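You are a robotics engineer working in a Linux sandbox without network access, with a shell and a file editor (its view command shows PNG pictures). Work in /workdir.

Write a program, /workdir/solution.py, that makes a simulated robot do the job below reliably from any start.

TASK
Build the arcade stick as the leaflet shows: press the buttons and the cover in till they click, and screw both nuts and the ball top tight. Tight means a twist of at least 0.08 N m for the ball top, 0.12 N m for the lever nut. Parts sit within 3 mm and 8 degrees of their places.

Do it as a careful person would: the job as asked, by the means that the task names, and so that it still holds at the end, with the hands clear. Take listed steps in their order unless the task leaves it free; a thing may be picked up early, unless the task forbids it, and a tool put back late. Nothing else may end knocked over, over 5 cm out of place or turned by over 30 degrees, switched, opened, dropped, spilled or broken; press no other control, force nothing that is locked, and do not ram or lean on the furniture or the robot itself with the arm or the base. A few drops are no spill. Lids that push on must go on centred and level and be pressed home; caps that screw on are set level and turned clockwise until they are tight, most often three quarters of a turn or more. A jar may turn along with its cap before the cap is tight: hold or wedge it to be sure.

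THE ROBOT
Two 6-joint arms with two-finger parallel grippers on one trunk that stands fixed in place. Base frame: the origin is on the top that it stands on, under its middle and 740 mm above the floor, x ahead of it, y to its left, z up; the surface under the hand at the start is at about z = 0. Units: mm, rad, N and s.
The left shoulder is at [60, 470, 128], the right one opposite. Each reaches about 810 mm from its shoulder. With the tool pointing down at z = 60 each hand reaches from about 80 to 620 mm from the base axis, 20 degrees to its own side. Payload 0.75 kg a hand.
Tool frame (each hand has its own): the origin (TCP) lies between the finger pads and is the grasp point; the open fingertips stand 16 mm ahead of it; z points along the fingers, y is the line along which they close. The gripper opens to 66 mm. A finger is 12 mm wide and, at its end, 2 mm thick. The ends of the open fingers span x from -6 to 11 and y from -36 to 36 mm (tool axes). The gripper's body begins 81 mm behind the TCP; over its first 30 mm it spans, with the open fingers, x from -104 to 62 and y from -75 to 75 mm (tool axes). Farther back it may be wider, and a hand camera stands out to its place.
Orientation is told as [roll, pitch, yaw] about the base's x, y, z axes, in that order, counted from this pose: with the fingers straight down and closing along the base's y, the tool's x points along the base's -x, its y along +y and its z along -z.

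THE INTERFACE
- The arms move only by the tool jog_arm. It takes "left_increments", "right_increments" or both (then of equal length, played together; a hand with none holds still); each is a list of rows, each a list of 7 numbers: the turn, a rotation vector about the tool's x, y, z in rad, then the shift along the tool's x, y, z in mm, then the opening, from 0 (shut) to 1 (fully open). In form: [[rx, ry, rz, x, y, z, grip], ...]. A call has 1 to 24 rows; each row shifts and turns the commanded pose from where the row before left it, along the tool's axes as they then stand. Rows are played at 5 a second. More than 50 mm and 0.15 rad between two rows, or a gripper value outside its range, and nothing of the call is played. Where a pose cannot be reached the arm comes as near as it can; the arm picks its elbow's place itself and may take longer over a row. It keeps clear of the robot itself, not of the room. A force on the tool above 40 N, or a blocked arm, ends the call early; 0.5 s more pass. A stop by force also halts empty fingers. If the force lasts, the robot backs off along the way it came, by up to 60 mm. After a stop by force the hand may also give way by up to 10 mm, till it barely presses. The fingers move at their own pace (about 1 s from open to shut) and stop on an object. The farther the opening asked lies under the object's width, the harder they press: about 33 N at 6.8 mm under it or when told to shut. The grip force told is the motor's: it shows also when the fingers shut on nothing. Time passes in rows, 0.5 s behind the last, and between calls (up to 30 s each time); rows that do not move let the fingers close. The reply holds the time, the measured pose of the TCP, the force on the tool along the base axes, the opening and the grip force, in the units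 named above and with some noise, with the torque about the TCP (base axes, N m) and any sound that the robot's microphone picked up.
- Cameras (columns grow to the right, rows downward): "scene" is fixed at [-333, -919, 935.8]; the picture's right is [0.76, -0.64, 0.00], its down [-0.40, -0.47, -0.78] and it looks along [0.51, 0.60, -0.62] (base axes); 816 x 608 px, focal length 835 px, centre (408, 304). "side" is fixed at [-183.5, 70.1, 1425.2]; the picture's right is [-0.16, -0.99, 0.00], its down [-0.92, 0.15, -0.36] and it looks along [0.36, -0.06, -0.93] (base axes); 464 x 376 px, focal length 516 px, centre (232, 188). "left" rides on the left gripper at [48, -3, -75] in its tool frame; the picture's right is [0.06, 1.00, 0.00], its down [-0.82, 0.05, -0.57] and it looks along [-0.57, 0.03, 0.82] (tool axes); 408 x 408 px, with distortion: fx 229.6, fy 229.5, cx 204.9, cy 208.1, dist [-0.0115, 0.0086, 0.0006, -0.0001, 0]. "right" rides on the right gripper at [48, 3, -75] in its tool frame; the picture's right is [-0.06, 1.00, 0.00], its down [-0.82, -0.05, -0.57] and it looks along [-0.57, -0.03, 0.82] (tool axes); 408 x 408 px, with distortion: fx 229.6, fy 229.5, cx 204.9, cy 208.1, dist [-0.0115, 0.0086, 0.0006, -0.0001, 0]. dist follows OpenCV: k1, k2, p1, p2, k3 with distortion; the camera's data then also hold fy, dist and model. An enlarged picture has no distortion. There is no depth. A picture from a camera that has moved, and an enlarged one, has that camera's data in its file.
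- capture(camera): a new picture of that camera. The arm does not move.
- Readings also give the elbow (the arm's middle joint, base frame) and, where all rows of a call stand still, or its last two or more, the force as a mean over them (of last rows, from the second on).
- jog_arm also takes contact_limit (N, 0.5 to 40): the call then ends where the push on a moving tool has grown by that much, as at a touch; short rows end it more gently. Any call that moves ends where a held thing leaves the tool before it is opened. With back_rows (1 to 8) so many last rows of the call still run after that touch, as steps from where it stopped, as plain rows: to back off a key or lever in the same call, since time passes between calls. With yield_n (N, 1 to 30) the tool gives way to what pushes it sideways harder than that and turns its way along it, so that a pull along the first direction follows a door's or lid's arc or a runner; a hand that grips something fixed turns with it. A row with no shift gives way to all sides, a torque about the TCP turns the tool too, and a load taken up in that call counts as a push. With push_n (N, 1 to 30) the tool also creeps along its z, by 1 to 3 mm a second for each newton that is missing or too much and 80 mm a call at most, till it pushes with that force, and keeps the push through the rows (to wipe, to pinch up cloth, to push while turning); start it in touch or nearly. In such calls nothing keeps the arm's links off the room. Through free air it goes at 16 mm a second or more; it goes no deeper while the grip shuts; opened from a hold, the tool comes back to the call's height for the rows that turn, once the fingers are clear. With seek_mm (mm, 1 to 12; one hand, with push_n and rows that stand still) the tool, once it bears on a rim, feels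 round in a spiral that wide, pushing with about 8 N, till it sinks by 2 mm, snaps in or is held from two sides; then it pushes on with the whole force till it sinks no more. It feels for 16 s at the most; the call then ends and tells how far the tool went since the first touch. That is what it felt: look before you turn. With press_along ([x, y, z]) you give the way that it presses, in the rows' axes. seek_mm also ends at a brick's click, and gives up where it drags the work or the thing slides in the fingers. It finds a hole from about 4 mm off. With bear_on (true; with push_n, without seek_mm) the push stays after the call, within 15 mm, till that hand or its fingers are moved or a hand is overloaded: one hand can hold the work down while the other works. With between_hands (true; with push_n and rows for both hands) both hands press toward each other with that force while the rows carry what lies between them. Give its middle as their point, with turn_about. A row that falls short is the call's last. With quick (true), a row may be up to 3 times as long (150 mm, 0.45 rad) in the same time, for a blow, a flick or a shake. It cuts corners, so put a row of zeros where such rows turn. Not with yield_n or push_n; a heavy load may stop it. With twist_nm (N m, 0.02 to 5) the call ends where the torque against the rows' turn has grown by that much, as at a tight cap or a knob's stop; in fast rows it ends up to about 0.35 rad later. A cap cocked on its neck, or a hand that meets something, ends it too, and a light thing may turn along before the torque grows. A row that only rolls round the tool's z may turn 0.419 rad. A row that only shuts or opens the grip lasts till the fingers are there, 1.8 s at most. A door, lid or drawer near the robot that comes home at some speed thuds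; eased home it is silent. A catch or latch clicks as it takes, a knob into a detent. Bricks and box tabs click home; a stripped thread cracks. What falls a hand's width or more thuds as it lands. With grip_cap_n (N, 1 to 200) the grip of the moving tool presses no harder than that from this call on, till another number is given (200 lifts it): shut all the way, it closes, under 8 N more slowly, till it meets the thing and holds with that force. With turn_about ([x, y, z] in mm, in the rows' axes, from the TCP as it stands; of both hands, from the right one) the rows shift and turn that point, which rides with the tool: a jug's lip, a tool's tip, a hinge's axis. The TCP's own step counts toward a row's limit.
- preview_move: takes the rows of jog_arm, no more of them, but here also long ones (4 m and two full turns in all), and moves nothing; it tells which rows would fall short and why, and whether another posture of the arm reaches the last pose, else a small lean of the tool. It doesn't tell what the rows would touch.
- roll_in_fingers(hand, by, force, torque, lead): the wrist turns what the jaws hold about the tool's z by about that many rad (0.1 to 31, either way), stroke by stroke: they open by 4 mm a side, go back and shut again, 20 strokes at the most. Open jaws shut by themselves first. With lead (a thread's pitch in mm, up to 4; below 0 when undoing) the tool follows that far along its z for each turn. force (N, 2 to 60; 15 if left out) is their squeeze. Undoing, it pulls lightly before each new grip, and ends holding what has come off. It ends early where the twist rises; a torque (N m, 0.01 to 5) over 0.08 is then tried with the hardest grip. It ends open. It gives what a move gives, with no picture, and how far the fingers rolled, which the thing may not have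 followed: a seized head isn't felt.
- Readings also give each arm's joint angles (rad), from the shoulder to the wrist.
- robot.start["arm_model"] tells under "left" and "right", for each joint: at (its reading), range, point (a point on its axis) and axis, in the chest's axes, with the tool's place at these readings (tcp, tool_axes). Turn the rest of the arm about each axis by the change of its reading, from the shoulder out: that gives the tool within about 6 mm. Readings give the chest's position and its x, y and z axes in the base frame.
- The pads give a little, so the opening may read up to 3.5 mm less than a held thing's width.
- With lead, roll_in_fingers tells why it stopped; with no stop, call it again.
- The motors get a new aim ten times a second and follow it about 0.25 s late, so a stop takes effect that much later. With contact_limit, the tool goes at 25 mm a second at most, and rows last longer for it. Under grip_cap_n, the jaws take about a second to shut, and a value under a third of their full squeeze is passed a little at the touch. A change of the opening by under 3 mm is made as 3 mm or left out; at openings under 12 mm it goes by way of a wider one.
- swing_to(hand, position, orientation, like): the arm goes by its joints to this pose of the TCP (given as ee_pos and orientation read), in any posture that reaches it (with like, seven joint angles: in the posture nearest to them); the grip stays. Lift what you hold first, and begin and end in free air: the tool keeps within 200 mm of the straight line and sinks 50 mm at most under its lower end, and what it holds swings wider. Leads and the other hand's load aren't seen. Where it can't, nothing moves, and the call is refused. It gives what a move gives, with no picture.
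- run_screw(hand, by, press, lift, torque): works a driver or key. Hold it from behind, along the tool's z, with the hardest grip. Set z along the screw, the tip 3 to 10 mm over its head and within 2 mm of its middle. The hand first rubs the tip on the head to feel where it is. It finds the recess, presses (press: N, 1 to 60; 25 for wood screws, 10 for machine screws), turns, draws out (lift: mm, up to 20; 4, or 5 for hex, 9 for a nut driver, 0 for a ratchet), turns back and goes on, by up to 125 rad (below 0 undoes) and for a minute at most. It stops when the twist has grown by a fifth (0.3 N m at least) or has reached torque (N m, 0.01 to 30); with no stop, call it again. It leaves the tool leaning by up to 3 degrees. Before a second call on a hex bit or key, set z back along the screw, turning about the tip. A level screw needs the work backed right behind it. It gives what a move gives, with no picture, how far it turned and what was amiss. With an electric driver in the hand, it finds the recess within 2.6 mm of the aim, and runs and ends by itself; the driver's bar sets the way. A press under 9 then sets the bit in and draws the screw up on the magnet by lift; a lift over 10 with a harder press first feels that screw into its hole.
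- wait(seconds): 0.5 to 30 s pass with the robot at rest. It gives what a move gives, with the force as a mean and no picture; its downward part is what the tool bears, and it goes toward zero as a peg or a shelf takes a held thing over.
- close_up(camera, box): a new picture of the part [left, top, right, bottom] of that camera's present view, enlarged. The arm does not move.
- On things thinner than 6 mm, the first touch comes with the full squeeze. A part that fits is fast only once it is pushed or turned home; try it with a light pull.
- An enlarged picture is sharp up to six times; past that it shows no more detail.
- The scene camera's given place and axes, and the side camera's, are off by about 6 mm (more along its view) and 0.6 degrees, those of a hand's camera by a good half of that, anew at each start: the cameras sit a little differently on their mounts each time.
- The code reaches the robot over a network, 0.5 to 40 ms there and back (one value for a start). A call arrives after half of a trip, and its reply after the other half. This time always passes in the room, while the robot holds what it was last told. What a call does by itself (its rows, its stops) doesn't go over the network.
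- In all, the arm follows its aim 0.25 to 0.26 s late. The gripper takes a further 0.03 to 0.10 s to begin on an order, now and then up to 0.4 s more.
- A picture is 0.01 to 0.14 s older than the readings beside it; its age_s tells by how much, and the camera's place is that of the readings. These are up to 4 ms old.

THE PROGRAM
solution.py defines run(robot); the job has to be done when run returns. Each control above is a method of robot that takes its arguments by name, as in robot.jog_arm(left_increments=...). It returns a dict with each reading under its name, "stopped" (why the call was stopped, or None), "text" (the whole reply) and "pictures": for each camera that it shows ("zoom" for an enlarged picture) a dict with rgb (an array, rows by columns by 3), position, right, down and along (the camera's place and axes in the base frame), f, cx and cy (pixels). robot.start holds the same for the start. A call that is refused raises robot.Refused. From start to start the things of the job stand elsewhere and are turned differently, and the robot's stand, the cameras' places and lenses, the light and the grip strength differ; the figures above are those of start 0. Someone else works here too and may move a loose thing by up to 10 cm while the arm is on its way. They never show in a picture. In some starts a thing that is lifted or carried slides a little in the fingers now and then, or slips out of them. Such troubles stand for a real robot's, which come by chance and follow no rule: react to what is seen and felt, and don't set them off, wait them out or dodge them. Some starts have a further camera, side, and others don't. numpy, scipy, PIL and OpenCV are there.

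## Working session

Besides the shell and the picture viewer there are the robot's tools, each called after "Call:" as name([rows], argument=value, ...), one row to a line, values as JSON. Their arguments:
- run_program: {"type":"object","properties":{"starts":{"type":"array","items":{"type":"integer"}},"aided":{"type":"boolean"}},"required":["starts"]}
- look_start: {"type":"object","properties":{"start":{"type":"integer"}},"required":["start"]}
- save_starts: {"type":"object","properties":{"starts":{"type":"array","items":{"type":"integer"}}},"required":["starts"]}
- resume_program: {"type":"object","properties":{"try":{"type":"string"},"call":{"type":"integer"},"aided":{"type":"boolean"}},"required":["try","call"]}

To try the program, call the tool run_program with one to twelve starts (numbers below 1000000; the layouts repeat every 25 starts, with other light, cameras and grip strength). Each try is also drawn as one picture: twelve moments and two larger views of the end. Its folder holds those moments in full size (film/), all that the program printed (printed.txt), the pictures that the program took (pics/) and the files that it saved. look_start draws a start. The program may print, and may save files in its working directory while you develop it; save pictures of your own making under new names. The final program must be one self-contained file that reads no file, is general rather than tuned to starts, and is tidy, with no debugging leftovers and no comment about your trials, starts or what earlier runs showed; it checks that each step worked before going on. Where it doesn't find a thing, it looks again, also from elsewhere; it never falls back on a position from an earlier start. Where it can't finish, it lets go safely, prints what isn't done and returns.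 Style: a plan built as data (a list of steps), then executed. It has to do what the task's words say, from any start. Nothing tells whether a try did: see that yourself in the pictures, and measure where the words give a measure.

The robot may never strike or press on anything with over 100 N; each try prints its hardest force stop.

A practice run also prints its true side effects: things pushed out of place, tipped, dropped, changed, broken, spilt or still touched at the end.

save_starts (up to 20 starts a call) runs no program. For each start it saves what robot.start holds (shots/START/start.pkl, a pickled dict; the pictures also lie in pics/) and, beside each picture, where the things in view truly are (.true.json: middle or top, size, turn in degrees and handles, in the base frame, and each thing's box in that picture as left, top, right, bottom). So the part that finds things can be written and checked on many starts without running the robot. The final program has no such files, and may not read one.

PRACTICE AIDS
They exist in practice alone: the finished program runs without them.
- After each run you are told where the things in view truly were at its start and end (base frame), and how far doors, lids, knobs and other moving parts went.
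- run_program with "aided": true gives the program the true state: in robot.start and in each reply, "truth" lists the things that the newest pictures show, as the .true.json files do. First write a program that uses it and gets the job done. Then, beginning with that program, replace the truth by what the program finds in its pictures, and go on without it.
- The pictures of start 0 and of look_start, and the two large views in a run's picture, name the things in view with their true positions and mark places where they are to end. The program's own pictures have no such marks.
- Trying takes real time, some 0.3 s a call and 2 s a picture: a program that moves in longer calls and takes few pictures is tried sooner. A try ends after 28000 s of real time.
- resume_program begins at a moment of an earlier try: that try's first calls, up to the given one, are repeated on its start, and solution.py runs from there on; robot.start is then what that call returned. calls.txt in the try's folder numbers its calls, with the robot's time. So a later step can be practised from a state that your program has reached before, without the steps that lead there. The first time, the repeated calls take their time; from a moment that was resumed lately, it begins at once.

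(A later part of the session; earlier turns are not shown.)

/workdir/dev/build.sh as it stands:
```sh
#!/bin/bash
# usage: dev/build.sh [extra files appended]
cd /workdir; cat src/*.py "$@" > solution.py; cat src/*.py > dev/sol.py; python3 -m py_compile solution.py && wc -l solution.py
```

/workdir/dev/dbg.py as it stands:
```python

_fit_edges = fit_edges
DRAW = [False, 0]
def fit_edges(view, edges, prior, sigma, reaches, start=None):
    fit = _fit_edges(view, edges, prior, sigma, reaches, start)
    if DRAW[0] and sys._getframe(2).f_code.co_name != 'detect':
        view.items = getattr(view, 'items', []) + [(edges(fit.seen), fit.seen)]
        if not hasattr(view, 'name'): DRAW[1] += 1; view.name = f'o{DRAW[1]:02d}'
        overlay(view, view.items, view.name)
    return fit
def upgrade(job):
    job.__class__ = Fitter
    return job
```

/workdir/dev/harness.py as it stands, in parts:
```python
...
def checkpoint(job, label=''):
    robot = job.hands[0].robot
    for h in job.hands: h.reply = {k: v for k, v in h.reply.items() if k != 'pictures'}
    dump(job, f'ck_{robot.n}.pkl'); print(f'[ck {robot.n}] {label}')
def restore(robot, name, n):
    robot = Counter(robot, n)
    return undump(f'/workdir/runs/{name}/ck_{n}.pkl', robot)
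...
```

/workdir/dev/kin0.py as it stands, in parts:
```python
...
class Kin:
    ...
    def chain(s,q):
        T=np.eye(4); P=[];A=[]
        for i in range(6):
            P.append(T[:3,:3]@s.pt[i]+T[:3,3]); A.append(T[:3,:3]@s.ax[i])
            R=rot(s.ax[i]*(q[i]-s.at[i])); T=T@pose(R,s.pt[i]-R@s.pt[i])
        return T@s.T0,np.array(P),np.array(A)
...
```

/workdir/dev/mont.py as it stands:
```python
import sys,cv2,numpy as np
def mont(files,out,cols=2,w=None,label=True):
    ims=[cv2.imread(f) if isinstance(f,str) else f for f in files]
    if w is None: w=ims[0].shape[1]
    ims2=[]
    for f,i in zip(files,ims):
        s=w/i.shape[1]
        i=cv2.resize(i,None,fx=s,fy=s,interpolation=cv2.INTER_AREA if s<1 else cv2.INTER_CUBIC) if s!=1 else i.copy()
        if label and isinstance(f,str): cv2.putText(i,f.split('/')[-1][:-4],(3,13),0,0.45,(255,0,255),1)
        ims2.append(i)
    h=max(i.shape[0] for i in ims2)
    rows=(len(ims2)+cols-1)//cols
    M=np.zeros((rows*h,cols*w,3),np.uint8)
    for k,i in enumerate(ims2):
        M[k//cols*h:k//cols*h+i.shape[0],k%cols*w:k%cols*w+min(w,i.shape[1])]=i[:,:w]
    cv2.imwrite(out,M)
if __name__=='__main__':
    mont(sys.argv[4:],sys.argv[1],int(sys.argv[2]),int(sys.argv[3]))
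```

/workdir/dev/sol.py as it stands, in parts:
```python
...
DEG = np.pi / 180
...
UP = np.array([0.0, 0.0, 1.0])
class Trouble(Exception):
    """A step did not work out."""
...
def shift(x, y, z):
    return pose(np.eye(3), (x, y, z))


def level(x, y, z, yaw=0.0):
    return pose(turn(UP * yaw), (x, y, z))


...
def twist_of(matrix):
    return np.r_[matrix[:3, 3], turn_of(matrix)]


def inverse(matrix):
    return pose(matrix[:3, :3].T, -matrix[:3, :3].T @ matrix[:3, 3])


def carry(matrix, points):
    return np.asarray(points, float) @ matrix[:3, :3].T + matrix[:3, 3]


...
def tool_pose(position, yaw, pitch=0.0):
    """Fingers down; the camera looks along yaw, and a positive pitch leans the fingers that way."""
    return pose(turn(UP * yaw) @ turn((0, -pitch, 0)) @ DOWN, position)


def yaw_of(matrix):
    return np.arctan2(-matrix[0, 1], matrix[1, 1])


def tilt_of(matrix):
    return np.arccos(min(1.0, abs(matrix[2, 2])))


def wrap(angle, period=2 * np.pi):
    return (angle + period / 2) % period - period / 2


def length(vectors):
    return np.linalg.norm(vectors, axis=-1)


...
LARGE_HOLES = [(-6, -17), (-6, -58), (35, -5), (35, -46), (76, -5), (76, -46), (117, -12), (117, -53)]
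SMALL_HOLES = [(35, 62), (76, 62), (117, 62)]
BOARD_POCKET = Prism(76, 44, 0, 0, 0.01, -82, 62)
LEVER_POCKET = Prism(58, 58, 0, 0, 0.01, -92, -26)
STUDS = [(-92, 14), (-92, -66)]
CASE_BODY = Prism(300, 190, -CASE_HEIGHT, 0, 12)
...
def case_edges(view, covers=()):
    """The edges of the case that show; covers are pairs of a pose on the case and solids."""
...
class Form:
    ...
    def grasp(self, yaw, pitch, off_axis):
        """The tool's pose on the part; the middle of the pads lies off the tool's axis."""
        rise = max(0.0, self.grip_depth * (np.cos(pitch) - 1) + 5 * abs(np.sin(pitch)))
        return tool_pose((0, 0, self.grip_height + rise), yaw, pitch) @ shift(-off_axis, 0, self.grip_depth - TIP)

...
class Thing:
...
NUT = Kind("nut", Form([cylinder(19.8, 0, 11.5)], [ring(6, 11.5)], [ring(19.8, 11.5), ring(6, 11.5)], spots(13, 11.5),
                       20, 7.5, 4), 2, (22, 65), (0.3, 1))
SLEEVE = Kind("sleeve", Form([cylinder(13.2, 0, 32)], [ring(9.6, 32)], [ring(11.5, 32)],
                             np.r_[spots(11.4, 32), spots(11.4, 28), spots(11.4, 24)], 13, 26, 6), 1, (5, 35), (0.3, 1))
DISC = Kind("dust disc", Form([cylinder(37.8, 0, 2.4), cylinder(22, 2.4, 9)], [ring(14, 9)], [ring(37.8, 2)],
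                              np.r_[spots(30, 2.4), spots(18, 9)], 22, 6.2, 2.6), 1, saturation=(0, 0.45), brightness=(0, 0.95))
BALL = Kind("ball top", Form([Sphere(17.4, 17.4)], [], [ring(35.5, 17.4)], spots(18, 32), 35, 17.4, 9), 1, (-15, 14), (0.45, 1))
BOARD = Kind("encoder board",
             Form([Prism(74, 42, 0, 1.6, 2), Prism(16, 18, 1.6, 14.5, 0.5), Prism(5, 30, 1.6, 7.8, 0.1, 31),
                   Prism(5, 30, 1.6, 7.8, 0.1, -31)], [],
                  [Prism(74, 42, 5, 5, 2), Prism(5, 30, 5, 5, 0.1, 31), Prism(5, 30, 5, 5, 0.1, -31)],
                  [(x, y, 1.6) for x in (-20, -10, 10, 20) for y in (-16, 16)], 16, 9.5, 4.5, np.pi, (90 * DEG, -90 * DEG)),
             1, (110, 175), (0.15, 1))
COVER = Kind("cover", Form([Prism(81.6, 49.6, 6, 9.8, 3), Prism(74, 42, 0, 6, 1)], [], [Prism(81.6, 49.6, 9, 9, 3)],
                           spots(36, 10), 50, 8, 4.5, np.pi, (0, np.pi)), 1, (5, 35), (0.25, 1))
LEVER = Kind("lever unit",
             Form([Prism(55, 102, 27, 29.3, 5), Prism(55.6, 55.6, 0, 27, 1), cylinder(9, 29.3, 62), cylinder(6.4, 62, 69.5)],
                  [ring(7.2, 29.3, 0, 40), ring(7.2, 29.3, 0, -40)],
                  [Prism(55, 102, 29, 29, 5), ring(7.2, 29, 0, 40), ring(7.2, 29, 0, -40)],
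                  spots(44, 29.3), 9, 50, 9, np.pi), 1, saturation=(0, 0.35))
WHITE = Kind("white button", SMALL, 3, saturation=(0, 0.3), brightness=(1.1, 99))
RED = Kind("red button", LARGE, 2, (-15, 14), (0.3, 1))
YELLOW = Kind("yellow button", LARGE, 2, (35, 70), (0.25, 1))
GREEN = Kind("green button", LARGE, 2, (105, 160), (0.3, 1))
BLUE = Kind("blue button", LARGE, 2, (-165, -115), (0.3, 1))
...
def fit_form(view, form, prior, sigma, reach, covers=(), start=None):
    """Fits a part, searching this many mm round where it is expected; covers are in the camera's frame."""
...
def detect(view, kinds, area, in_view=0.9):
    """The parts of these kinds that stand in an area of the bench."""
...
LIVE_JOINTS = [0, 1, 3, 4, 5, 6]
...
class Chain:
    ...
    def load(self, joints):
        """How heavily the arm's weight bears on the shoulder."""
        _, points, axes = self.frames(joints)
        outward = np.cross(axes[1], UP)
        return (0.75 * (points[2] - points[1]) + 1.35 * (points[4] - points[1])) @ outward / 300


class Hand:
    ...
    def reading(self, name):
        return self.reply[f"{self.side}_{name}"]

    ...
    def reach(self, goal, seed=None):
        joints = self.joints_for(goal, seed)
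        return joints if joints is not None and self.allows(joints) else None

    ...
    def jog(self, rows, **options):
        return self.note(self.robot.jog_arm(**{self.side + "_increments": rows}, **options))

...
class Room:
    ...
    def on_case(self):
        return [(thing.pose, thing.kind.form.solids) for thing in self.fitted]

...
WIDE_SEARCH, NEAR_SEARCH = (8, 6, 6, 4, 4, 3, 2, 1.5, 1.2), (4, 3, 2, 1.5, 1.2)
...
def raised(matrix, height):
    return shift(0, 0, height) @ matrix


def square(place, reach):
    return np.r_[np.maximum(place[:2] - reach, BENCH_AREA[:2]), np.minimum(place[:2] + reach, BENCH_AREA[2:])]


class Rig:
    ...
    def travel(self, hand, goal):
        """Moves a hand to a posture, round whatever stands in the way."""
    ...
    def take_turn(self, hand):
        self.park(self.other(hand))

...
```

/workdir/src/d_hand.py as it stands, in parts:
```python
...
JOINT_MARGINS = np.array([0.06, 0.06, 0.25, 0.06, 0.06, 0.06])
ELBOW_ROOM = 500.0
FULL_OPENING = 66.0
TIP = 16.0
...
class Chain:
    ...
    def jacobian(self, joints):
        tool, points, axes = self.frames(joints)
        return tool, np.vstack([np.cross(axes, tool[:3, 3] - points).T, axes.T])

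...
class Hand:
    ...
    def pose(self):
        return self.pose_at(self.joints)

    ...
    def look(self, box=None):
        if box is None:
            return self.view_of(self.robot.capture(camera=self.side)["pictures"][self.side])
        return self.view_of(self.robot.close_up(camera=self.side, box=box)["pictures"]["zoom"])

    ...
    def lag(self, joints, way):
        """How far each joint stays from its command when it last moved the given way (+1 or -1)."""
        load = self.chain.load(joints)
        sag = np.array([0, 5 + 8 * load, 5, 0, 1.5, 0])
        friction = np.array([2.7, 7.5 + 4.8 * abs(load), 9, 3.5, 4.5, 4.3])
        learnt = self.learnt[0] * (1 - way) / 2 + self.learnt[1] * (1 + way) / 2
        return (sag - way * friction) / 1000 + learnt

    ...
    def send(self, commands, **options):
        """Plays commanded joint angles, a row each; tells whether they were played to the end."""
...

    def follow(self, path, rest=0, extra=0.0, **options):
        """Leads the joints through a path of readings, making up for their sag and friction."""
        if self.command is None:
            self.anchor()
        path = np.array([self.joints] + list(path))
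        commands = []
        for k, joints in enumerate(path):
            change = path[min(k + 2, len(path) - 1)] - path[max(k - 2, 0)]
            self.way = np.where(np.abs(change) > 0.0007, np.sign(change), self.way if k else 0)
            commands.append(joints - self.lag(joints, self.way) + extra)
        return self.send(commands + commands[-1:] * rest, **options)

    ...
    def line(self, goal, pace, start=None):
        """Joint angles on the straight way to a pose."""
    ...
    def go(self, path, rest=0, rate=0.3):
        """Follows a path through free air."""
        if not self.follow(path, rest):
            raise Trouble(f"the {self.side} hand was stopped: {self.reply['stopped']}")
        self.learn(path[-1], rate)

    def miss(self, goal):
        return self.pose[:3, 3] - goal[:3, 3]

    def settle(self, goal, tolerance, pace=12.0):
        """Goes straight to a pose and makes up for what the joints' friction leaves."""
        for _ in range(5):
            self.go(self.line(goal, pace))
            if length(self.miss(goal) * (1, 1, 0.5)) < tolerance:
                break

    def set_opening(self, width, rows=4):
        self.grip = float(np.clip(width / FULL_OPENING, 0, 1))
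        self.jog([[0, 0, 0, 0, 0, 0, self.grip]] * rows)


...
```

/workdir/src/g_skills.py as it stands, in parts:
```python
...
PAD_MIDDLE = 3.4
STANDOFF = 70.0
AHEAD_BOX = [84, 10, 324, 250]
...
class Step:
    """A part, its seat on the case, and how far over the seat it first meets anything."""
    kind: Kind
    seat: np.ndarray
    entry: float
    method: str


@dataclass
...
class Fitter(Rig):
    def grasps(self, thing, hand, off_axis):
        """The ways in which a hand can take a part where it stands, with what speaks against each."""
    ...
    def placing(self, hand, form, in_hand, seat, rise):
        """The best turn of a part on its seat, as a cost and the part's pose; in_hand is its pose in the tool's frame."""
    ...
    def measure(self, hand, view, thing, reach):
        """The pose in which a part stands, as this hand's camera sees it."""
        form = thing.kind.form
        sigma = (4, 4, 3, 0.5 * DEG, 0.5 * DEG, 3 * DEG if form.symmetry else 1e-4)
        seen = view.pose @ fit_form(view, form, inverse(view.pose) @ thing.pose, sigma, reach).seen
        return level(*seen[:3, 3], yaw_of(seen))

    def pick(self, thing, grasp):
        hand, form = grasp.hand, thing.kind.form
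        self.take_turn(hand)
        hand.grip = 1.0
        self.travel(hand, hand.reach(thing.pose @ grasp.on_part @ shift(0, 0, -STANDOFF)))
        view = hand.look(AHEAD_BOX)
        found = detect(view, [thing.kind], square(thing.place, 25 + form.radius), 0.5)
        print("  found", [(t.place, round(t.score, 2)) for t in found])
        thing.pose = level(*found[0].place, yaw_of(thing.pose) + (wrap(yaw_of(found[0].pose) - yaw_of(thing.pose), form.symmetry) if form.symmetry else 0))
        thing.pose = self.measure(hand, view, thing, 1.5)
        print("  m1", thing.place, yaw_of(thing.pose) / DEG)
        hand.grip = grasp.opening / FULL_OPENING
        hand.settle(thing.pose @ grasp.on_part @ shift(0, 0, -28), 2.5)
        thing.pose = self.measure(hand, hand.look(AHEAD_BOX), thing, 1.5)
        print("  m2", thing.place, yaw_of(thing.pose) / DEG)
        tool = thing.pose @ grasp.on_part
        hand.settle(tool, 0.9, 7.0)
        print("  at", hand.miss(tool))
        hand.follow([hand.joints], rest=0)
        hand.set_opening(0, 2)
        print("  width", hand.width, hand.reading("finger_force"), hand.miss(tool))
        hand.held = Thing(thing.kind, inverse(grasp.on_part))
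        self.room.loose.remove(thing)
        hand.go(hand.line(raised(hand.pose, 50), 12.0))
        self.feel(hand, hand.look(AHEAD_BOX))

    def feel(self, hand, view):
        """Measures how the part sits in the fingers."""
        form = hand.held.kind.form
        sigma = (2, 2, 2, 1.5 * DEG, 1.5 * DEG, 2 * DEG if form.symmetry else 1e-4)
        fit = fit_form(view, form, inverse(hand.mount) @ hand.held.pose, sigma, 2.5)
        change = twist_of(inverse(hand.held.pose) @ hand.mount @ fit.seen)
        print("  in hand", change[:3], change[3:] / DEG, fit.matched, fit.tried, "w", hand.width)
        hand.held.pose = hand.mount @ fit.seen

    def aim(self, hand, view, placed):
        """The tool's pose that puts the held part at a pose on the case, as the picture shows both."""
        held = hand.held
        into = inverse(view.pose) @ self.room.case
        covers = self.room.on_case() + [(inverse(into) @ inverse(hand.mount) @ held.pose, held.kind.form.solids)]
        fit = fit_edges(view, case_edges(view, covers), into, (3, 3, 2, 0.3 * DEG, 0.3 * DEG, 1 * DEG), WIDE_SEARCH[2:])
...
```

Call:
resume_program(try="013_start0", call=84)

```text
start 0: the program ran to its end; ended at 317 s after 66 calls; force stops 0; side effects: none; picture: runs/017_start0/film.png
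truly, at the start (base frame, mm): arcade stick case middle [252.0, -15.0, 29.0], turned -89.0 degrees; lever unit middle [278.0, 341.0, 39.0], turned -19.0 degrees; shaft sleeve middle [131.0, 324.0, 16.0], turned 77.0 degrees; dust disc middle [397.0, 357.0, 9.0], turned 13.0 degrees; encoder board middle [589.0, 285.0, 7.0], turned 24.0 degrees; large push button middle [284.0, -310.0, 17.0], turned -90.0 degrees; large push button middle [424.0, 29.0, 13.0], turned -159.0 degrees; large push button middle [233.0, -511.0, 13.0], turned -64.0 degrees; large push button middle [442.0, -487.0, 13.0], turned -73.0 degrees; large push button middle [270.0, -382.0, 17.0], turned -151.0 degrees; large push button middle [346.0, -310.0, 17.0], turned -90.0 degrees; large push button middle [411.0, -180.0, 13.0], turned -135.0 degrees; large push button middle [423.0, -329.0, 17.0], turned 91.0 degrees; small push button middle [124.0, -200.0, 13.0], turned 149.0 degrees; small push button middle [284.0, -248.0, 17.0], turned -90.0 degrees; small push button middle [211.0, -312.0, 17.0], turned -130.0 degrees
truly, at the end (base frame, mm): arcade stick case middle [252.0, -15.0, 29.0], turned -89.0 degrees; lever unit middle [278.0, 341.0, 39.0], turned -19.0 degrees; shaft sleeve middle [131.0, 324.0, 16.0], turned 77.0 degrees; dust disc middle [397.0, 357.0, 9.0], turned 13.0 degrees; encoder board middle [589.0, 285.0, 7.0], turned 24.0 degrees; large push button middle [284.0, -310.0, 17.0], turned -90.0 degrees; large push button middle [424.0, 29.0, 13.0], turned -159.0 degrees; large push button middle [233.0, -511.0, 13.0], turned -64.0 degrees; large push button middle [442.0, -487.0, 13.0], turned -73.0 degrees; large push button middle [270.0, -382.0, 17.0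], turned -151.0 degrees; large push button middle [346.0, -310.0, 17.0], turned -90.0 degrees; large push button middle [411.0, -180.0, 13.0], turned -135.0 degrees; large push button middle [423.0, -329.0, 17.0], turned 91.0 degrees; small push button middle [124.0, -200.0, 13.0], turned 149.0 degrees; small push button middle [284.0, -248.0, 17.0], turned -90.0 degrees; small push button middle [211.0, -312.0, 17.0], turned -130.0 degrees
0 mean [-0.36 -0.44  0.35  0.28 -1.52  2.42  0.63 -1.12  0.11] std [0.57 0.62 1.17 1.62 2.63 3.19 1.89 2.82 2.05]
1 mean [-0.53 -0.31  0.38 -0.29 -1.09  0.9   2.57  0.1   0.19] std [0.85 1.01 1.36 1.65 4.29 5.33 1.16 2.83 2.31]
2 mean [-0.9  -0.46 -0.65  0.06 -1.92  6.16  2.95 -4.77 -1.62] std [0.63 0.9  1.79 1.48 2.99 4.95 1.39 4.07 1.58]
3 mean [-1.25 -0.38  0.79  0.68 -6.43  8.9   3.95 -7.63  1.03] std [1.   0.89 2.17 2.23 5.29 4.9  2.65 4.27 3.11]
```

```bash
cd /workdir; cat > dev/j2.py <<'E'
import pickle,numpy as np
np.set_printoptions(precision=1,suppress=True,linewidth=200,floatmode='fixed',sign=' ')
log=pickle.load(open('runs/017_start0/log.pkl','rb'))
for m,q0,q,c,r in log:
    if m in(0,2): print(m,(q-q0)*1e3,(r-q)*1e3,(r-c)*1e3)
E
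python3 dev/j2.py; sed -n '3,8p' runs/017_start0/trace.txt | cut -c1-150
```

```text
0 [  4.0   9.3  22.0   1.8 -24.7  -0.3] [-0.8 -5.0  4.8  4.6 -2.3  1.1] [-4.5  1.2  0.8  1.1  3.3  1.2]
0 [-0.2  1.1  1.1 -4.6  0.4 -2.0] [ 0.1 -0.3  8.5  1.5 -4.9 -2.7] [-0.5  5.9  4.5  4.5 -3.6  1.8]
0 [  2.3   4.7 -20.0  -1.5  12.1   5.1] [ 2.6  0.6 -0.7 -0.5  3.9  0.9] [-1.1  6.9 11.3  2.5  0.9 -3.4]
0 [-2.5 -0.8  6.9  0.5 -9.9 -0.9] [ 0.9 -5.1  7.0 -2.2 -5.0  1.0] [ 3.6 41.0  3.0 -2.5  0.6  5.5]
0 [-1.8  9.4 -7.8  2.2  1.5 -2.0] [-0.9 -4.9  2.7  2.3 -0.5 -1.6] [ 1.8  1.4 14.8 -1.2 -3.5  2.8]
0 [  1.5 -11.9  14.4  -2.3   0.1   2.2] [ 1.5 -3.3  1.4 -0.1  1.2  0.3] [-2.3 42.5 -2.6  2.9  2.5 -4.0]
0 [ -4.0  17.6 -26.8   0.1   9.9  -2.7] [-2.0 -4.5  1.4  1.5 -1.3 -3.2] [ 0.7  1.8 13.5  1.2 -4.3  1.2]
0 [ 0.5  0.0  8.6 -1.4 -4.3  1.7] [-1.6 -1.0 -1.4 -0.6  1.0 -2.5] [-2.1 25.2 -5.4  2.4  6.6 -6.8]
0 [ 7.4  1.6  9.1  0.6 -9.3  8.3] [-0.7 -0.4 -3.4  0.3  4.1 -1.9] [-4.4  5.8 -7.4  0.0  9.7 -6.2]
0 [-6.1  2.6 -3.9 -0.3  1.0 -4.8] [-1.1 -2.6  4.9  0.8 -3.1 -1.6] [ 1.6  3.6 17.0  0.6 -6.1  2.9]
0 [ 7.1  1.9 -4.4 -0.8  3.2  7.6] [ 1.3 -1.7  2.0 -1.3 -3.7  0.2] [-2.5  4.5 14.0  1.7 -6.7 -4.1]
0 [-6.1 -6.8  9.8  1.3  0.5 -5.1] [-0.3 -7.6  8.2  0.5 -2.4  0.2] [ 2.4 38.2  4.2 -3.0 -1.1  4.7]
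0 [  2.0  14.4 -23.9  -0.5  11.3   1.5] [ 2.5 -1.4 -0.8  0.4  0.1  3.5] [-1.2  4.9 11.3  0.1 -2.9 -0.8]
0 [-3.9  0.2  9.8 -0.4 -7.9 -4.9] [ 1.1  0.6  1.0  0.3 -1.2  1.8] [ 3.8 26.7 -3.0  0.0  4.4  6.2]
0 [-2.3 -5.1  3.3 -0.3  1.5 -2.9] [-0.0 -1.9  0.7 -0.5  5.1  3.0] [ 2.7 43.9 -3.3 -0.7  2.1  7.5]
0 [  0.7   5.5   0.9   0.5 -10.2  -2.3] [-1.1  2.1  4.3  1.6  2.3 -2.8] [-1.6  8.3  0.3  1.3  7.9  1.7]
2 [ 4.1 -5.0  0.1 -4.3  2.7  3.4] [ 2.6  0.6 -3.6  0.4  6.6 -1.5] [ 2.0 26.6  0.4  0.2  7.9 -1.4]
2 [ 4.1  6.5 -0.3 -0.4 -9.8  8.2] [ 0.0 -3.5 -1.3  2.5 -0.2 -1.8] [-0.5 22.6  2.7  2.2  1.1 -1.7]
2 [ -4.7  11.3 -11.2  -2.5   4.9  -2.8] [ 0.4 -6.5  4.4  3.4 -3.2  0.4] [-0.2 19.7  8.4  3.2 -1.9  0.5]
2 [-0.4 -0.2  2.3 -3.4  3.3 -0.4] [-1.9 -2.9 10.3  2.7 -1.5 -1.7] [-2.4 23.3 14.3  2.4 -0.2 -1.6]
2 [  5.8   5.9 -13.7  -2.7   1.8   5.6] [-0.7 -6.5  8.1  3.1 -2.6 -0.6] [-1.2 19.6 12.2  2.9 -1.3 -0.5]
2 [-4.9  7.3 -7.2 -3.1  1.0 -5.0] [ 2.5 -4.6  4.2  2.3 -2.2 -0.3] [ 2.0 21.6  8.2  2.1 -0.9 -0.2]
2 [-3.3 -1.4 -2.3 -2.3  6.3 -0.5] [-0.2 -0.5  6.2  1.4 -7.7 -2.8] [-0.7 25.6 10.2  1.1 -6.4 -2.8]
2 [  3.6   6.1 -12.7  -1.4   8.7   6.3] [-1.0 -1.2  8.9  6.2 -6.4 -4.6] [-1.5 25.0 12.9  5.9 -5.1 -4.5]
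2 [-1.4 -3.8 -4.4 -6.2  6.9  2.2] [-0.4  1.6  3.1  0.6 -3.1 -4.6] [-0.9 27.7  7.1  0.4 -1.8 -4.6]
2 [ 0.7 -1.9  2.2 -0.6 -1.8  5.0] [ 2.2 -0.9  1.1  4.2 -3.5 -1.0] [ 1.7 25.2  5.1  4.0 -2.2 -0.9]
2 [ 2.2 -4.3  6.7 -4.2  0.9  5.4] [  0.7   3.0  13.9   3.2 -10.2  -1.7] [ 0.2 29.1 17.9  3.0 -8.9 -1.6]
2 [ -1.7   3.3 -21.1  -3.2  11.1   0.7] [-0.7 -2.6  9.2  2.5 -3.9 -2.6] [-1.2 23.5 13.3  2.2 -2.6 -2.5]
2 [ 0.8 -2.8 -2.3 -2.5  2.4  2.7] [-2.4  1.2  2.0  3.6 -2.9 -4.6] [-2.9 27.2  6.0  3.3 -1.6 -4.5]
2 [ -0.2   4.7 -12.6  -3.6   7.8   2.0] [-0.3 -5.1  7.2  6.3 -8.6 -1.1] [-0.8 21.1 11.3  6.0 -7.3 -1.0]
2 [-0.7  2.8 -6.8 -6.3 10.4  0.1] [ 2.5 -4.8 11.0  1.2 -6.3  2.9] [ 2.0 21.3 15.0  1.0 -5.0  3.0]
2 [-0.3  3.3 -8.5 -1.3  5.3 -0.7] [-0.5 -4.2 11.8  2.6 -7.1 -0.5] [-1.0 21.8 15.8  2.3 -5.8 -0.4]
87 jog_arm right rows=6 p=[250.5, -31.8, 104.7] F=[0.4, 0.8, 1.7] w=66.1 g=0.0 stop=None ["right joints allow a turn about the tool's z of: [2.618, -3
88 jog_arm right rows=6 p=[250.4, -33.6, 101.5] F=[-0.1, -1.2, 0.5] w=66.1 g=0.0 stop=None ["right joints allow a turn about the tool's z of: [2.618, 
89 jog_arm right rows=6 p=[249.5, -30.8, 105.0] F=[-1.6, -3.7, -0.8] w=66.1 g=0.0 stop=None ["right joints allow a turn about the tool's z of: [2.618,
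90 jog_arm right rows=6 p=[250.3, -31.8, 103.7] F=[1.9, 5.7, -0.3] w=66.1 g=0.1 stop=None ["right joints allow a turn about the tool's z of: [2.618, -
91 jog_arm right rows=6 p=[251.1, -31.0, 103.1] F=[-2.0, -5.5, -0.4] w=66.1 g=0.1 stop=None ["right joints allow a turn about the tool's z of: [2.618,
92 jog_arm right rows=6 p=[248.5, -34.4, 105.7] F=[3.1, 6.2, 0.8] w=66.1 g=0.1 stop=None ["right joints allow a turn about the tool's z of: [2.618, -3
```

```bash
cd /workdir; cat > dev/x6.py <<'E'
def run(robot):
    job = upgrade(restore(robot, '013_start0', 84))
    hand = job.hands[1]
    job.take_turn(hand); hand.learnt *= 0
    base = tool_pose((250, -30, 120), 45 * DEG)
    job.travel(hand, hand.reach(raised(base, 10)))
    for wig in (0, .05):
        hand.jog([[0, 0, 0, 0, 0, 3, 1]] * 5); p0 = np.array(hand.reading('ee_pos')); q0 = np.array(hand.reading('joint angles'))[LIVE_JOINTS]
        for k in range(22):
            hand.jog([[0, 0, wig, 0, 0, .15, 1], [0, 0, -wig, 0, 0, .15, 1]])
            print(wig, round(.3 * k + .3, 1), np.array(hand.reading('ee_pos')) - p0, np.round((np.array(hand.reading('joint angles'))[LIVE_JOINTS] - q0) * 1000).astype(int), hand.reading('force'))
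E
dev/build.sh dev/harness.py dev/dbg.py dev/x6.py
```

```text
1370 solution.py
```

Call:
resume_program(try="013_start0", call=84)

```text
start 0: the program ran to its end; ended at 170 s after 48 calls; force stops 0; side effects: none; picture: runs/018_start0/film.png
truly, at the start (base frame, mm): arcade stick case middle [252.0, -15.0, 29.0], turned -89.0 degrees; lever unit middle [278.0, 341.0, 39.0], turned -19.0 degrees; shaft sleeve middle [131.0, 324.0, 16.0], turned 77.0 degrees; dust disc middle [397.0, 357.0, 9.0], turned 13.0 degrees; encoder board middle [589.0, 285.0, 7.0], turned 24.0 degrees; large push button middle [284.0, -310.0, 17.0], turned -90.0 degrees; large push button middle [424.0, 29.0, 13.0], turned -159.0 degrees; large push button middle [233.0, -511.0, 13.0], turned -64.0 degrees; large push button middle [442.0, -487.0, 13.0], turned -73.0 degrees; large push button middle [270.0, -382.0, 17.0], turned -151.0 degrees; large push button middle [346.0, -310.0, 17.0], turned -90.0 degrees; large push button middle [411.0, -180.0, 13.0], turned -135.0 degrees; large push button middle [423.0, -329.0, 17.0], turned 91.0 degrees; small push button middle [124.0, -200.0, 13.0], turned 149.0 degrees; small push button middle [284.0, -248.0, 17.0], turned -90.0 degrees; small push button middle [211.0, -312.0, 17.0], turned -130.0 degrees
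truly, at the end (base frame, mm): arcade stick case middle [252.0, -15.0, 29.0], turned -89.0 degrees; lever unit middle [278.0, 341.0, 39.0], turned -19.0 degrees; shaft sleeve middle [131.0, 324.0, 16.0], turned 77.0 degrees; dust disc middle [397.0, 357.0, 9.0], turned 13.0 degrees; encoder board middle [589.0, 285.0, 7.0], turned 24.0 degrees; large push button middle [284.0, -310.0, 17.0], turned -90.0 degrees; large push button middle [424.0, 29.0, 13.0], turned -159.0 degrees; large push button middle [233.0, -511.0, 13.0], turned -64.0 degrees; large push button middle [442.0, -487.0, 13.0], turned -73.0 degrees; large push button middle [270.0, -382.0, 17.0], turned -151.0 degrees; large push button middle [346.0, -310.0, 17.0], turned -90.0 degrees; large push button middle [411.0, -180.0, 13.0], turned -135.0 degrees; large push button middle [423.0, -329.0, 17.0], turned 91.0 degrees; small push button middle [124.0, -200.0, 13.0], turned 149.0 degrees; small push button middle [284.0, -248.0, 17.0], turned -90.0 degrees; small push button middle [211.0, -312.0, 17.0], turned -130.0 degrees
3]
0 2.1 [-0.4  0.5 -4.6] [ 2  7  5  0 -5  0] [-2.3, -3.7, -1.4]
0 2.4 [-0.4  0.6 -4.7] [ 2  7  5  0 -5  0] [0.0, -1.5, 0.7]
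0 2.7 [-0.6  0.4 -5.6] [ 2  7  7  0 -9  0] [1.4, 2.3, 1.9]
0 3.0 [-0.5  0.6 -6. ] [  2   7   9   0 -10   0] [0.2, 1.4, 2.6]
0 3.3 [-0.6  0.5 -6.2] [  2   9   9   0 -10   0] [0.2, -0.2, 1.0]
0 3.6 [-0.6  0.5 -6.4] [  2   9   9   0 -10   0] [-0.7, 0.0, 0.5]
0 3.9 [-0.7  0.5 -6.5] [  2   9   9   0 -10   0] [-0.1, 0.2, 1.6]
0 4.2 [-0.8 -0.1 -7.4] [  2   9  12   0 -12   0] [-0.1, 2.3, 1.6]
0 4.5 [-0.9 -0.2 -7.6] [  2   9  12   0 -12   0] [-0.2, -0.1, 1.9]
0 4.8 [-1.5 -0.4 -8.4] [  4   9  14   0 -12   0] [1.1, 2.7, 1.5]
0 5.1 [-1.5 -0.4 -8.6] [  4   9  16   0 -14   0] [0.1, -0.5, 1.1]
0 5.4 [-1.5 -0.4 -8.7] [  4   9  16   0 -14   0] [-0.3, -1.8, 0.7]
0 5.7 [-1.6 -0.4 -8.8] [  4   9  16   0 -14   0] [-0.1, -1.6, 0.2]
0 6.0 [-1.6 -0.4 -8.9] [  4   9  16   0 -14   0] [-0.1, 0.2, 1.1]
0 6.3 [-1.5 -0.1 -8.8] [  4  11  16   0 -14   0] [-1.8, -3.1, -0.6]
0 6.6 [-1.4 -0.1 -8.8] [  4  11  16   0 -14   0] [-0.6, -0.5, 1.1]
0.05 0.3 [-0.5  0.6 -2.1] [ 2  6  0 -2 -3 12] [0.0, -1.8, 0.6]
0.05 0.6 [-1.   1.1 -2.3] [ 3  6  2  0 -5  9] [0.4, 0.4, 0.8]
0.05 0.9 [-0.8  0.9 -2.8] [ 3  7  2 -2 -5 10] [-0.7, -2.0, 0.1]
0.05 1.2 [-1.2  1.  -3. ] [ 3  7  2  0 -5  9] [-1.0, -0.9, 0.8]
0.05 1.5 [-1.5  1.2 -3.3] [ 3  7  2  2 -5  5] [-0.2, 0.6, 0.7]
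0.05 1.8 [-0.6  1.  -3.6] [ 3  7  2 -2 -5  7] [0.0, 0.8, 1.0]
0.05 2.1 [-0.6  0.8 -4.2] [ 3  9  2 -2 -7  9] [0.2, -0.1, 2.0]
0.05 2.4 [-0.6  0.8 -4.8] [ 3  9  4 -2 -9 10] [1.3, 1.9, 1.4]
0.05 2.7 [-0.7  0.4 -5.1] [ 3  9  5 -2 -7 10] [-0.5, 0.7, 0.5]
0.05 3.0 [-0.8  0.6 -5.2] [ 3  9  5 -2 -9  9] [0.2, 0.5, 1.5]
0.05 3.3 [-0.9  0.5 -6.3] [ 3 11  5  0 -7  9] [-1.3, -1.8, 0.2]
0.05 3.6 [-0.6  1.6 -6.5] [  3  12   5   0 -16   7] [0.9, 2.3, 1.3]
0.05 3.9 [-0.5  1.1 -6.6] [  3  12   5  -2 -14   9] [-1.3, -3.0, -0.9]
0.05 4.2 [-0.6  1.1 -7.1] [  3  12   7  -2 -14   7] [1.4, 2.1, 1.2]
0.05 4.5 [-0.9  0.8 -8.1] [  3  12   9  -2 -16   3] [1.4, 2.9, 0.6]
0.05 4.8 [-1.   0.1 -8.7] [  3  12  12  -3 -16   9] [-0.3, -1.7, 0.3]
0.05 5.1 [-1.5  0.4 -8.7] [  3  12  12   0 -17   5] [-0.8, -0.8, -0.4]
0.05 5.4 [-1.   0.5 -8.9] [  3  12  12  -2 -19   9] [-0.3, -1.0, 0.2]
0.05 5.7 [-1.2  0.4 -9. ] [  3  12  12  -3 -17  10] [0.2, 0.3, 0.5]
0.05 6.0 [-1.3  0.5 -9.1] [  3  12  12  -2 -19   7] [0.1, -1.4, 0.6]
0.05 6.3 [-1.3  0.5 -9.2] [  3  12  12   0 -19   9] [-0.2, -0.8, 1.1]
0.05 6.6 [-1.5  0.9 -9.3] [  3  12  12   2 -19   5] [-0.4, 0.0, 2.4]
```

```bash
cd /workdir
python3 - <<'E'
s=open('src/d_hand.py').read()
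s=s.replace('''    def settle(self, goal, tolerance, pace=12.0):
        """Goes straight to a pose and makes up for what the joints' friction leaves."""
        for _ in range(5):
            self.go(self.line(goal, pace))
            if length(self.miss(goal) * (1, 1, 0.5)) < tolerance:
                break
''','''    def settle(self, goal, tolerance, pace=12.0, weights=(1, 1, 0.4)):
        """Goes straight to a pose and makes up for what the joints' friction leaves."""
        for _ in range(4):
            self.go(self.line(goal, pace))
            if length(self.miss(goal) * weights) < tolerance:
                break

    def push(self, start, end):
        """Bears straight down on what the tool touches, with a force that grows from start to end."""
        joints = self.joints
        per_newton = -self.chain.jacobian(joints)[1][2] / JOINT_STIFFNESS
        self.way = np.sign(per_newton) * (np.abs(per_newton) > 1e-4)
        hold = joints - self.lag(joints, self.way)
        return self.send([hold + force * per_newton for force in np.linspace(start, end, 4)])

    def heard(self, sound):
        return any(line.startswith("heard") and sound in line for line in self.reply["text"].splitlines())
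''')
s=s.replace("ELBOW_ROOM = 500.0","JOINT_STIFFNESS = 1000 * np.array([43, 265, 227, 10, 37, 10])\nELBOW_ROOM = 500.0")
s=s.replace("def follow(self, path, rest=0, extra=0.0, **options):","def follow(self, path, rest=0, **options):").replace("self.lag(joints, self.way) + extra)","self.lag(joints, self.way))")
open('src/d_hand.py','w').write(s)

s=open('src/g_skills.py').read()
s=s.replace('''    entry: float
    method: str
''','''    entry: float
    release: float      # how far over the seat the fingers let go
    method: str
''')
i=s.index("    def pick(self")
s=s[:i]+'''    def pick(self, thing, grasp):
        hand, form = grasp.hand, thing.kind.form
        self.take_turn(hand)
        hand.grip = 1.0
        self.travel(hand, hand.reach(thing.pose @ grasp.on_part @ shift(0, 0, -STANDOFF)))
        view = hand.look(AHEAD_BOX)
        found = detect(view, [thing.kind], square(thing.place, 25 + form.radius), 0.5)
        note("found", [(t.place, round(t.score, 2)) for t in found])
        thing.pose = level(*found[0].place, yaw_of(thing.pose) + (wrap(yaw_of(found[0].pose) - yaw_of(thing.pose), form.symmetry) if form.symmetry else 0))
        thing.pose = self.measure(hand, view, thing, 1.5)
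        note("m1", thing.place, yaw_of(thing.pose) / DEG)
        hand.grip = grasp.opening / FULL_OPENING
        hand.go(hand.line(thing.pose @ grasp.on_part @ shift(0, 0, -28), 14))
        thing.pose = self.measure(hand, hand.look(AHEAD_BOX), thing, 1.5)
        note("m2", thing.place, yaw_of(thing.pose) / DEG)
        tool = thing.pose @ grasp.on_part
        hand.settle(tool, 1.3, 7.0, (1, 1, 1))
        hand.follow([])
        hand.set_opening(0, 1)
        note("width", hand.width, hand.reading("finger_force"), hand.miss(tool))
        hand.held = Thing(thing.kind, inverse(hand.pose) @ thing.pose)
        self.room.loose.remove(thing)
        hand.go(hand.line(raised(hand.pose, 50), 14.0))
        self.feel(hand, hand.look(AHEAD_BOX))

    def feel(self, hand, view):
        """Measures how the part sits in the fingers."""
        form = hand.held.kind.form
        prior = inverse(hand.mount) @ hand.held.pose
        fit = fit_form(view, form, prior, (2, 2, 2, 0.2 * DEG, 0.2 * DEG, 2 * DEG if form.symmetry else 1e-4), 2.5)
        change = twist_of(inverse(prior) @ fit.seen)
        note("in hand", change[:3], change[3:] / DEG, fit.matched, fit.tried, "w", hand.width)
        hand.held.pose = hand.mount @ fit.seen

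    def find_case(self, hand, view):
        """The pose of the case as this hand's camera sees it from here."""
        into = inverse(view.pose) @ self.room.case
        covers = self.room.on_case()
        if hand.held:
            covers.append((inverse(self.room.case) @ hand.pose @ hand.held.pose, hand.held.kind.form.solids))
        fit = fit_edges(view, case_edges(view, covers), into, (3, 3, 2, 0.2 * DEG, 0.2 * DEG, 1 * DEG), WIDE_SEARCH[2:])
        change = twist_of(inverse(into) @ fit.seen)
        note("case", change[:3], change[3:] / DEG, fit.matched, fit.tried)
        return view.pose @ fit.seen

    def insert(self, hand, step):
        """Brings the held part over its seat and lowers it to where it is let go."""
        form = step.kind.form
        cost, placed = self.placing(hand, form, hand.held.pose, self.room.case @ step.seat, step.entry + 30)
        placed = inverse(self.room.case) @ placed
        self.travel(hand, hand.reach(raised(self.room.case @ placed @ inverse(hand.held.pose), step.entry + 30)))
        self.feel(hand, hand.look(AHEAD_BOX))
        case = self.find_case(hand, hand.look())
        for _ in range(5):
            hand.go(hand.line(raised(case @ placed @ inverse(hand.held.pose), step.entry + 3.5), 7))
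            case = self.find_case(hand, hand.look())
            tool = case @ placed @ inverse(hand.held.pose)
            off = (hand.pose @ hand.held.pose)[:3, 3] - (case @ placed)[:3, 3]
            note("off", off - UP * step.entry)
            if length(off[:2]) > 0.9:
                continue
            for depth in (max(step.entry - 7, step.release), step.release):
                hand.follow(hand.line(raised(tool, depth - 1), 3))
                note("down", depth, hand.miss(tool), hand.reading("force"))
                if hand.miss(tool)[2] > depth + 2.5:
                    break
                if depth == step.release:
                    return tool, case
        raise Trouble(f"the {step.kind.name} does not go in")

    def let_go(self, hand, rise):
        hand.follow([])
        hand.set_opening(hand.held.kind.form.grip_width + 7, 2)
        hand.held = None
        hand.go(hand.line(raised(hand.pose, rise), 8))

    def press(self, hand, top):
        """Presses on a point with shut fingers till something snaps in."""
        tool = pose(hand.pose[:3, :3], top) @ shift(-PAD_MIDDLE, 0, -TIP)
        hand.set_opening(0, 1)
        hand.settle(raised(tool, 10), 1.5)
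        hand.follow(hand.line(raised(tool, -3), 3))
        snapped = False
        for force in (12, 19, 26, 33):
            hand.push(force - 7, force)
            note("push", force, hand.miss(tool), hand.reading("force"), hand.heard("snap"))
            if hand.heard("snap"):
                snapped = True
                break
        hand.go(hand.line(raised(tool, 30), 10))
        return snapped


def seat(spot, z):
    return level(*spot, z)


LEVER_SPOT, BOARD_SPOT = (LEVER_POCKET.x, LEVER_POCKET.y), (BOARD_POCKET.x, BOARD_POCKET.y)
PLAN = ([Step(BOARD, seat(BOARD_SPOT, -23.5), 23.5, 0, "lay"), Step(COVER, seat(BOARD_SPOT, -6), 6, 3.5, "click")]
        + [Step(WHITE, seat(hole, -17), 17, 6, "click") for hole in SMALL_HOLES]
        + [Step(kind, seat(hole, -17), 17, 6, "click")
           for kind, hole in zip((RED, RED, YELLOW, YELLOW, GREEN, GREEN, BLUE, BLUE), LARGE_HOLES)]
        + [Step(LEVER, seat(LEVER_SPOT, -27), 27, 0, "lay")]
        + [Step(NUT, seat(stud, 2.3), 5.7, 4, "screw") for stud in STUDS]
        + [Step(SLEEVE, seat(LEVER_SPOT, 2.3), 40.2, 0, "lay"), Step(DISC, seat(LEVER_SPOT, 2.3), 40.2, 0, "lay"),
           Step(BALL, seat(LEVER_SPOT, 35), 7.5, 5, "screw")])


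def note(*words):
    pass
'''
open('src/g_skills.py','w').write(s)
E
cat >> dev/dbg.py <<'E'
def note(*words):
    print('  ', *[round(float(w), 2) if isinstance(w, (float, np.floating)) else w for w in words])
def simple(job, step, hand, off=PAD_MIDDLE, pitch=None):
    print(step.kind.name, job.hands[0].robot.n)
    thing = [t for t in job.room.loose if t.kind is step.kind][0]
    g = min(job.grasps(thing, hand, off), key=lambda g: g.cost); note('grasp', g.cost, g.opening, tilt_of(g.on_part) / DEG)
    job.pick(thing, g); checkpoint(job, 'picked')
    return job.insert(hand, step)
E
cat > dev/x5.py <<'E'
def run(robot):
    job = upgrade(restore(robot, '013_start0', 84)); DRAW[0] = True
    L, R = job.hands; room = job.room
    for k in (0, 1, 13):
        step = PLAN[k]
        tool, case = simple(job, step, L)
        job.let_go(L, 20 + (step.entry if k == 0 else 0))
        if step.method == 'click':
            job.press(L, carry(case @ step.seat, (0, 0, step.kind.form.height)))
        room.fitted.append(Thing(step.kind, step.seat))
        L.grip = 1; L.go(L.line(raised(L.pose, 25), 12)); v = L.look(); c = job.find_case(L, v)
        f = fit_form(v, step.kind.form, inverse(v.pose) @ c @ step.seat, (2, 2, 3, .03, .03, .05), 2.5, [(inverse(v.pose) @ c, [CASE_BODY])] if k else [])
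        note('seated', twist_of(inverse(c @ step.seat) @ v.pose @ f.seen) / [1, 1, 1, DEG, DEG, DEG], f.matched, f.tried)
        checkpoint(job, 'done')
    tool, case = simple(job, PLAN[14], L, 0.5)
    checkpoint(job, 'nut on')
E
dev/build.sh dev/harness.py dev/dbg.py dev/x5.py
```

```text
1462 solution.py
```

Call:
resume_program(try="013_start0", call=84)

```text
start 0: the program crashed; ended at 138 s after 11 calls; force stops 0; side effects: stick encoder is still touched; picture: runs/019_start0/film.png
truly, at the start (base frame, mm): arcade stick case middle [252.0, -15.0, 29.0], turned -89.0 degrees; lever unit middle [278.0, 341.0, 39.0], turned -19.0 degrees; shaft sleeve middle [131.0, 324.0, 16.0], turned 77.0 degrees; dust disc middle [397.0, 357.0, 9.0], turned 13.0 degrees; encoder board middle [589.0, 285.0, 7.0], turned 24.0 degrees; large push button middle [284.0, -310.0, 17.0], turned -90.0 degrees; large push button middle [424.0, 29.0, 13.0], turned -159.0 degrees; large push button middle [233.0, -511.0, 13.0], turned -64.0 degrees; large push button middle [442.0, -487.0, 13.0], turned -73.0 degrees; large push button middle [270.0, -382.0, 17.0], turned -151.0 degrees; large push button middle [346.0, -310.0, 17.0], turned -90.0 degrees; large push button middle [411.0, -180.0, 13.0], turned -135.0 degrees; large push button middle [423.0, -329.0, 17.0], turned 91.0 degrees; small push button middle [124.0, -200.0, 13.0], turned 149.0 degrees; small push button middle [284.0, -248.0, 17.0], turned -90.0 degrees; small push button middle [211.0, -312.0, 17.0], turned -130.0 degrees
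truly, at the end (base frame, mm): arcade stick case middle [252.0, -15.0, 29.0], turned -89.0 degrees; lever unit middle [278.0, 341.0, 39.0], turned -19.0 degrees; shaft sleeve middle [131.0, 324.0, 16.0], turned 77.0 degrees; dust disc middle [397.0, 357.0, 9.0], turned 13.0 degrees; encoder board middle [589.0, 285.0, 55.0], turned 24.0 degrees; large push button middle [284.0, -310.0, 17.0], turned -90.0 degrees; large push button middle [424.0, 29.0, 13.0], turned -159.0 degrees; large push button middle [233.0, -511.0, 13.0], turned -64.0 degrees; large push button middle [442.0, -487.0, 13.0], turned -73.0 degrees; large push button middle [270.0, -382.0, 17.0], turned -151.0 degrees; large push button middle [346.0, -310.0, 17.0], turned -90.0 degrees; large push button middle [411.0, -180.0, 13.0], turned -135.0 degrees; large push button middle [423.0, -329.0, 17.0], turned 91.0 degrees; small push button middle [124.0, -200.0, 13.0], turned 149.0 degrees; small push button middle [284.0, -248.0, 17.0], turned -90.0 degrees; small push button middle [211.0, -312.0, 17.0], turned -130.0 degrees
encoder board 84
   grasp 1.87 28 0.0
   found [(array([585.03, 288.27,   0.8 ]), 0.89)]
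   m1 [585.03 288.28   0.77] 24.66
   m2 [585.24 288.47   0.97] 24.52
   width 14.8 33.0 [-1.19  0.25 -2.64]
   in hand [-0.74  0.6  -1.36] [ 0.03 -0.05 -0.29] 120 251 w 14.8
[ck 95] picked
Traceback (most recent call last):
  File "solution.py", line 1452, in run
    tool, case = simple(job, step, L)
                 ~~~~~~^^^^^^^^^^^^^^
  File "solution.py", line 1446, in simple
    return job.insert(hand, step)
           ~~~~~~~~~~^^^^^^^^^^^^
  File "solution.py", line 1316, in insert
    placed = inverse(self.room.case) @ placed
             ~~~~~~~~~~~~~~~~~~~~~~~~^~~~~~~~
ValueError: matmul: Input operand 1 does not have enough dimensions (has 0, gufunc core with signature (n?,k),(k,m?)->(n?,m?) requires 1)
```

```bash
cd /workdir/runs/019_start0; cut -c1-120 trace.txt; python3 ../../dev/mont.py ../../v/a.png 3 600 o0[1-6].png
```

```text
85 jog_arm right rows=18 p=[327.9, -400.8, 240.9] F=[4.0, 1.1, 3.1] w=66.1 g=0.0 stop=None ["right joints allow a turn a
86 jog_arm left rows=22 p=[588.6, 289.4, 91.4] F=[-7.3, 3.2, -1.2] w=66.1 g=0.0 stop=None ["left joints allow a turn abo
87 close_up {'camera': 'left', 'box': [84, 10, 324, 250]}
88 jog_arm left rows=7 p=[589.4, 284.9, 52.4] F=[1.3, -0.5, 1.9] w=28.1 g=0.0 stop=None ["left joints allow a turn about
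89 close_up {'camera': 'left', 'box': [84, 10, 324, 250]}
90 jog_arm left rows=8 p=[587.3, 286.7, 22.6] F=[0.5, -0.5, 1.5] w=28.1 g=0.0 stop=None ["left joints allow a turn about
91 jog_arm left rows=6 p=[588.2, 285.7, 22.2] F=[-8.0, 3.4, 0.4] w=28.1 g=0.1 stop=None ["left joints allow a turn about
92 jog_arm left rows=1 p=[587.3, 285.7, 19.4] F=[6.0, -3.0, -0.1] w=28.1 g=0.0 stop=None ["left joints allow a turn abou
93 jog_arm left rows=1 p=[587.4, 286.1, 18.9] F=[8.2, -1.9, 1.9] w=14.8 g=33.0 stop=None ["left joints allow a turn abou
94 jog_arm left rows=7 p=[587.4, 285.9, 66.3] F=[-0.3, -0.4, -2.8] w=14.8 g=32.9 stop=None ["left joints allow a turn ab
95 close_up {'camera': 'left', 'box': [84, 10, 324, 250]}
```

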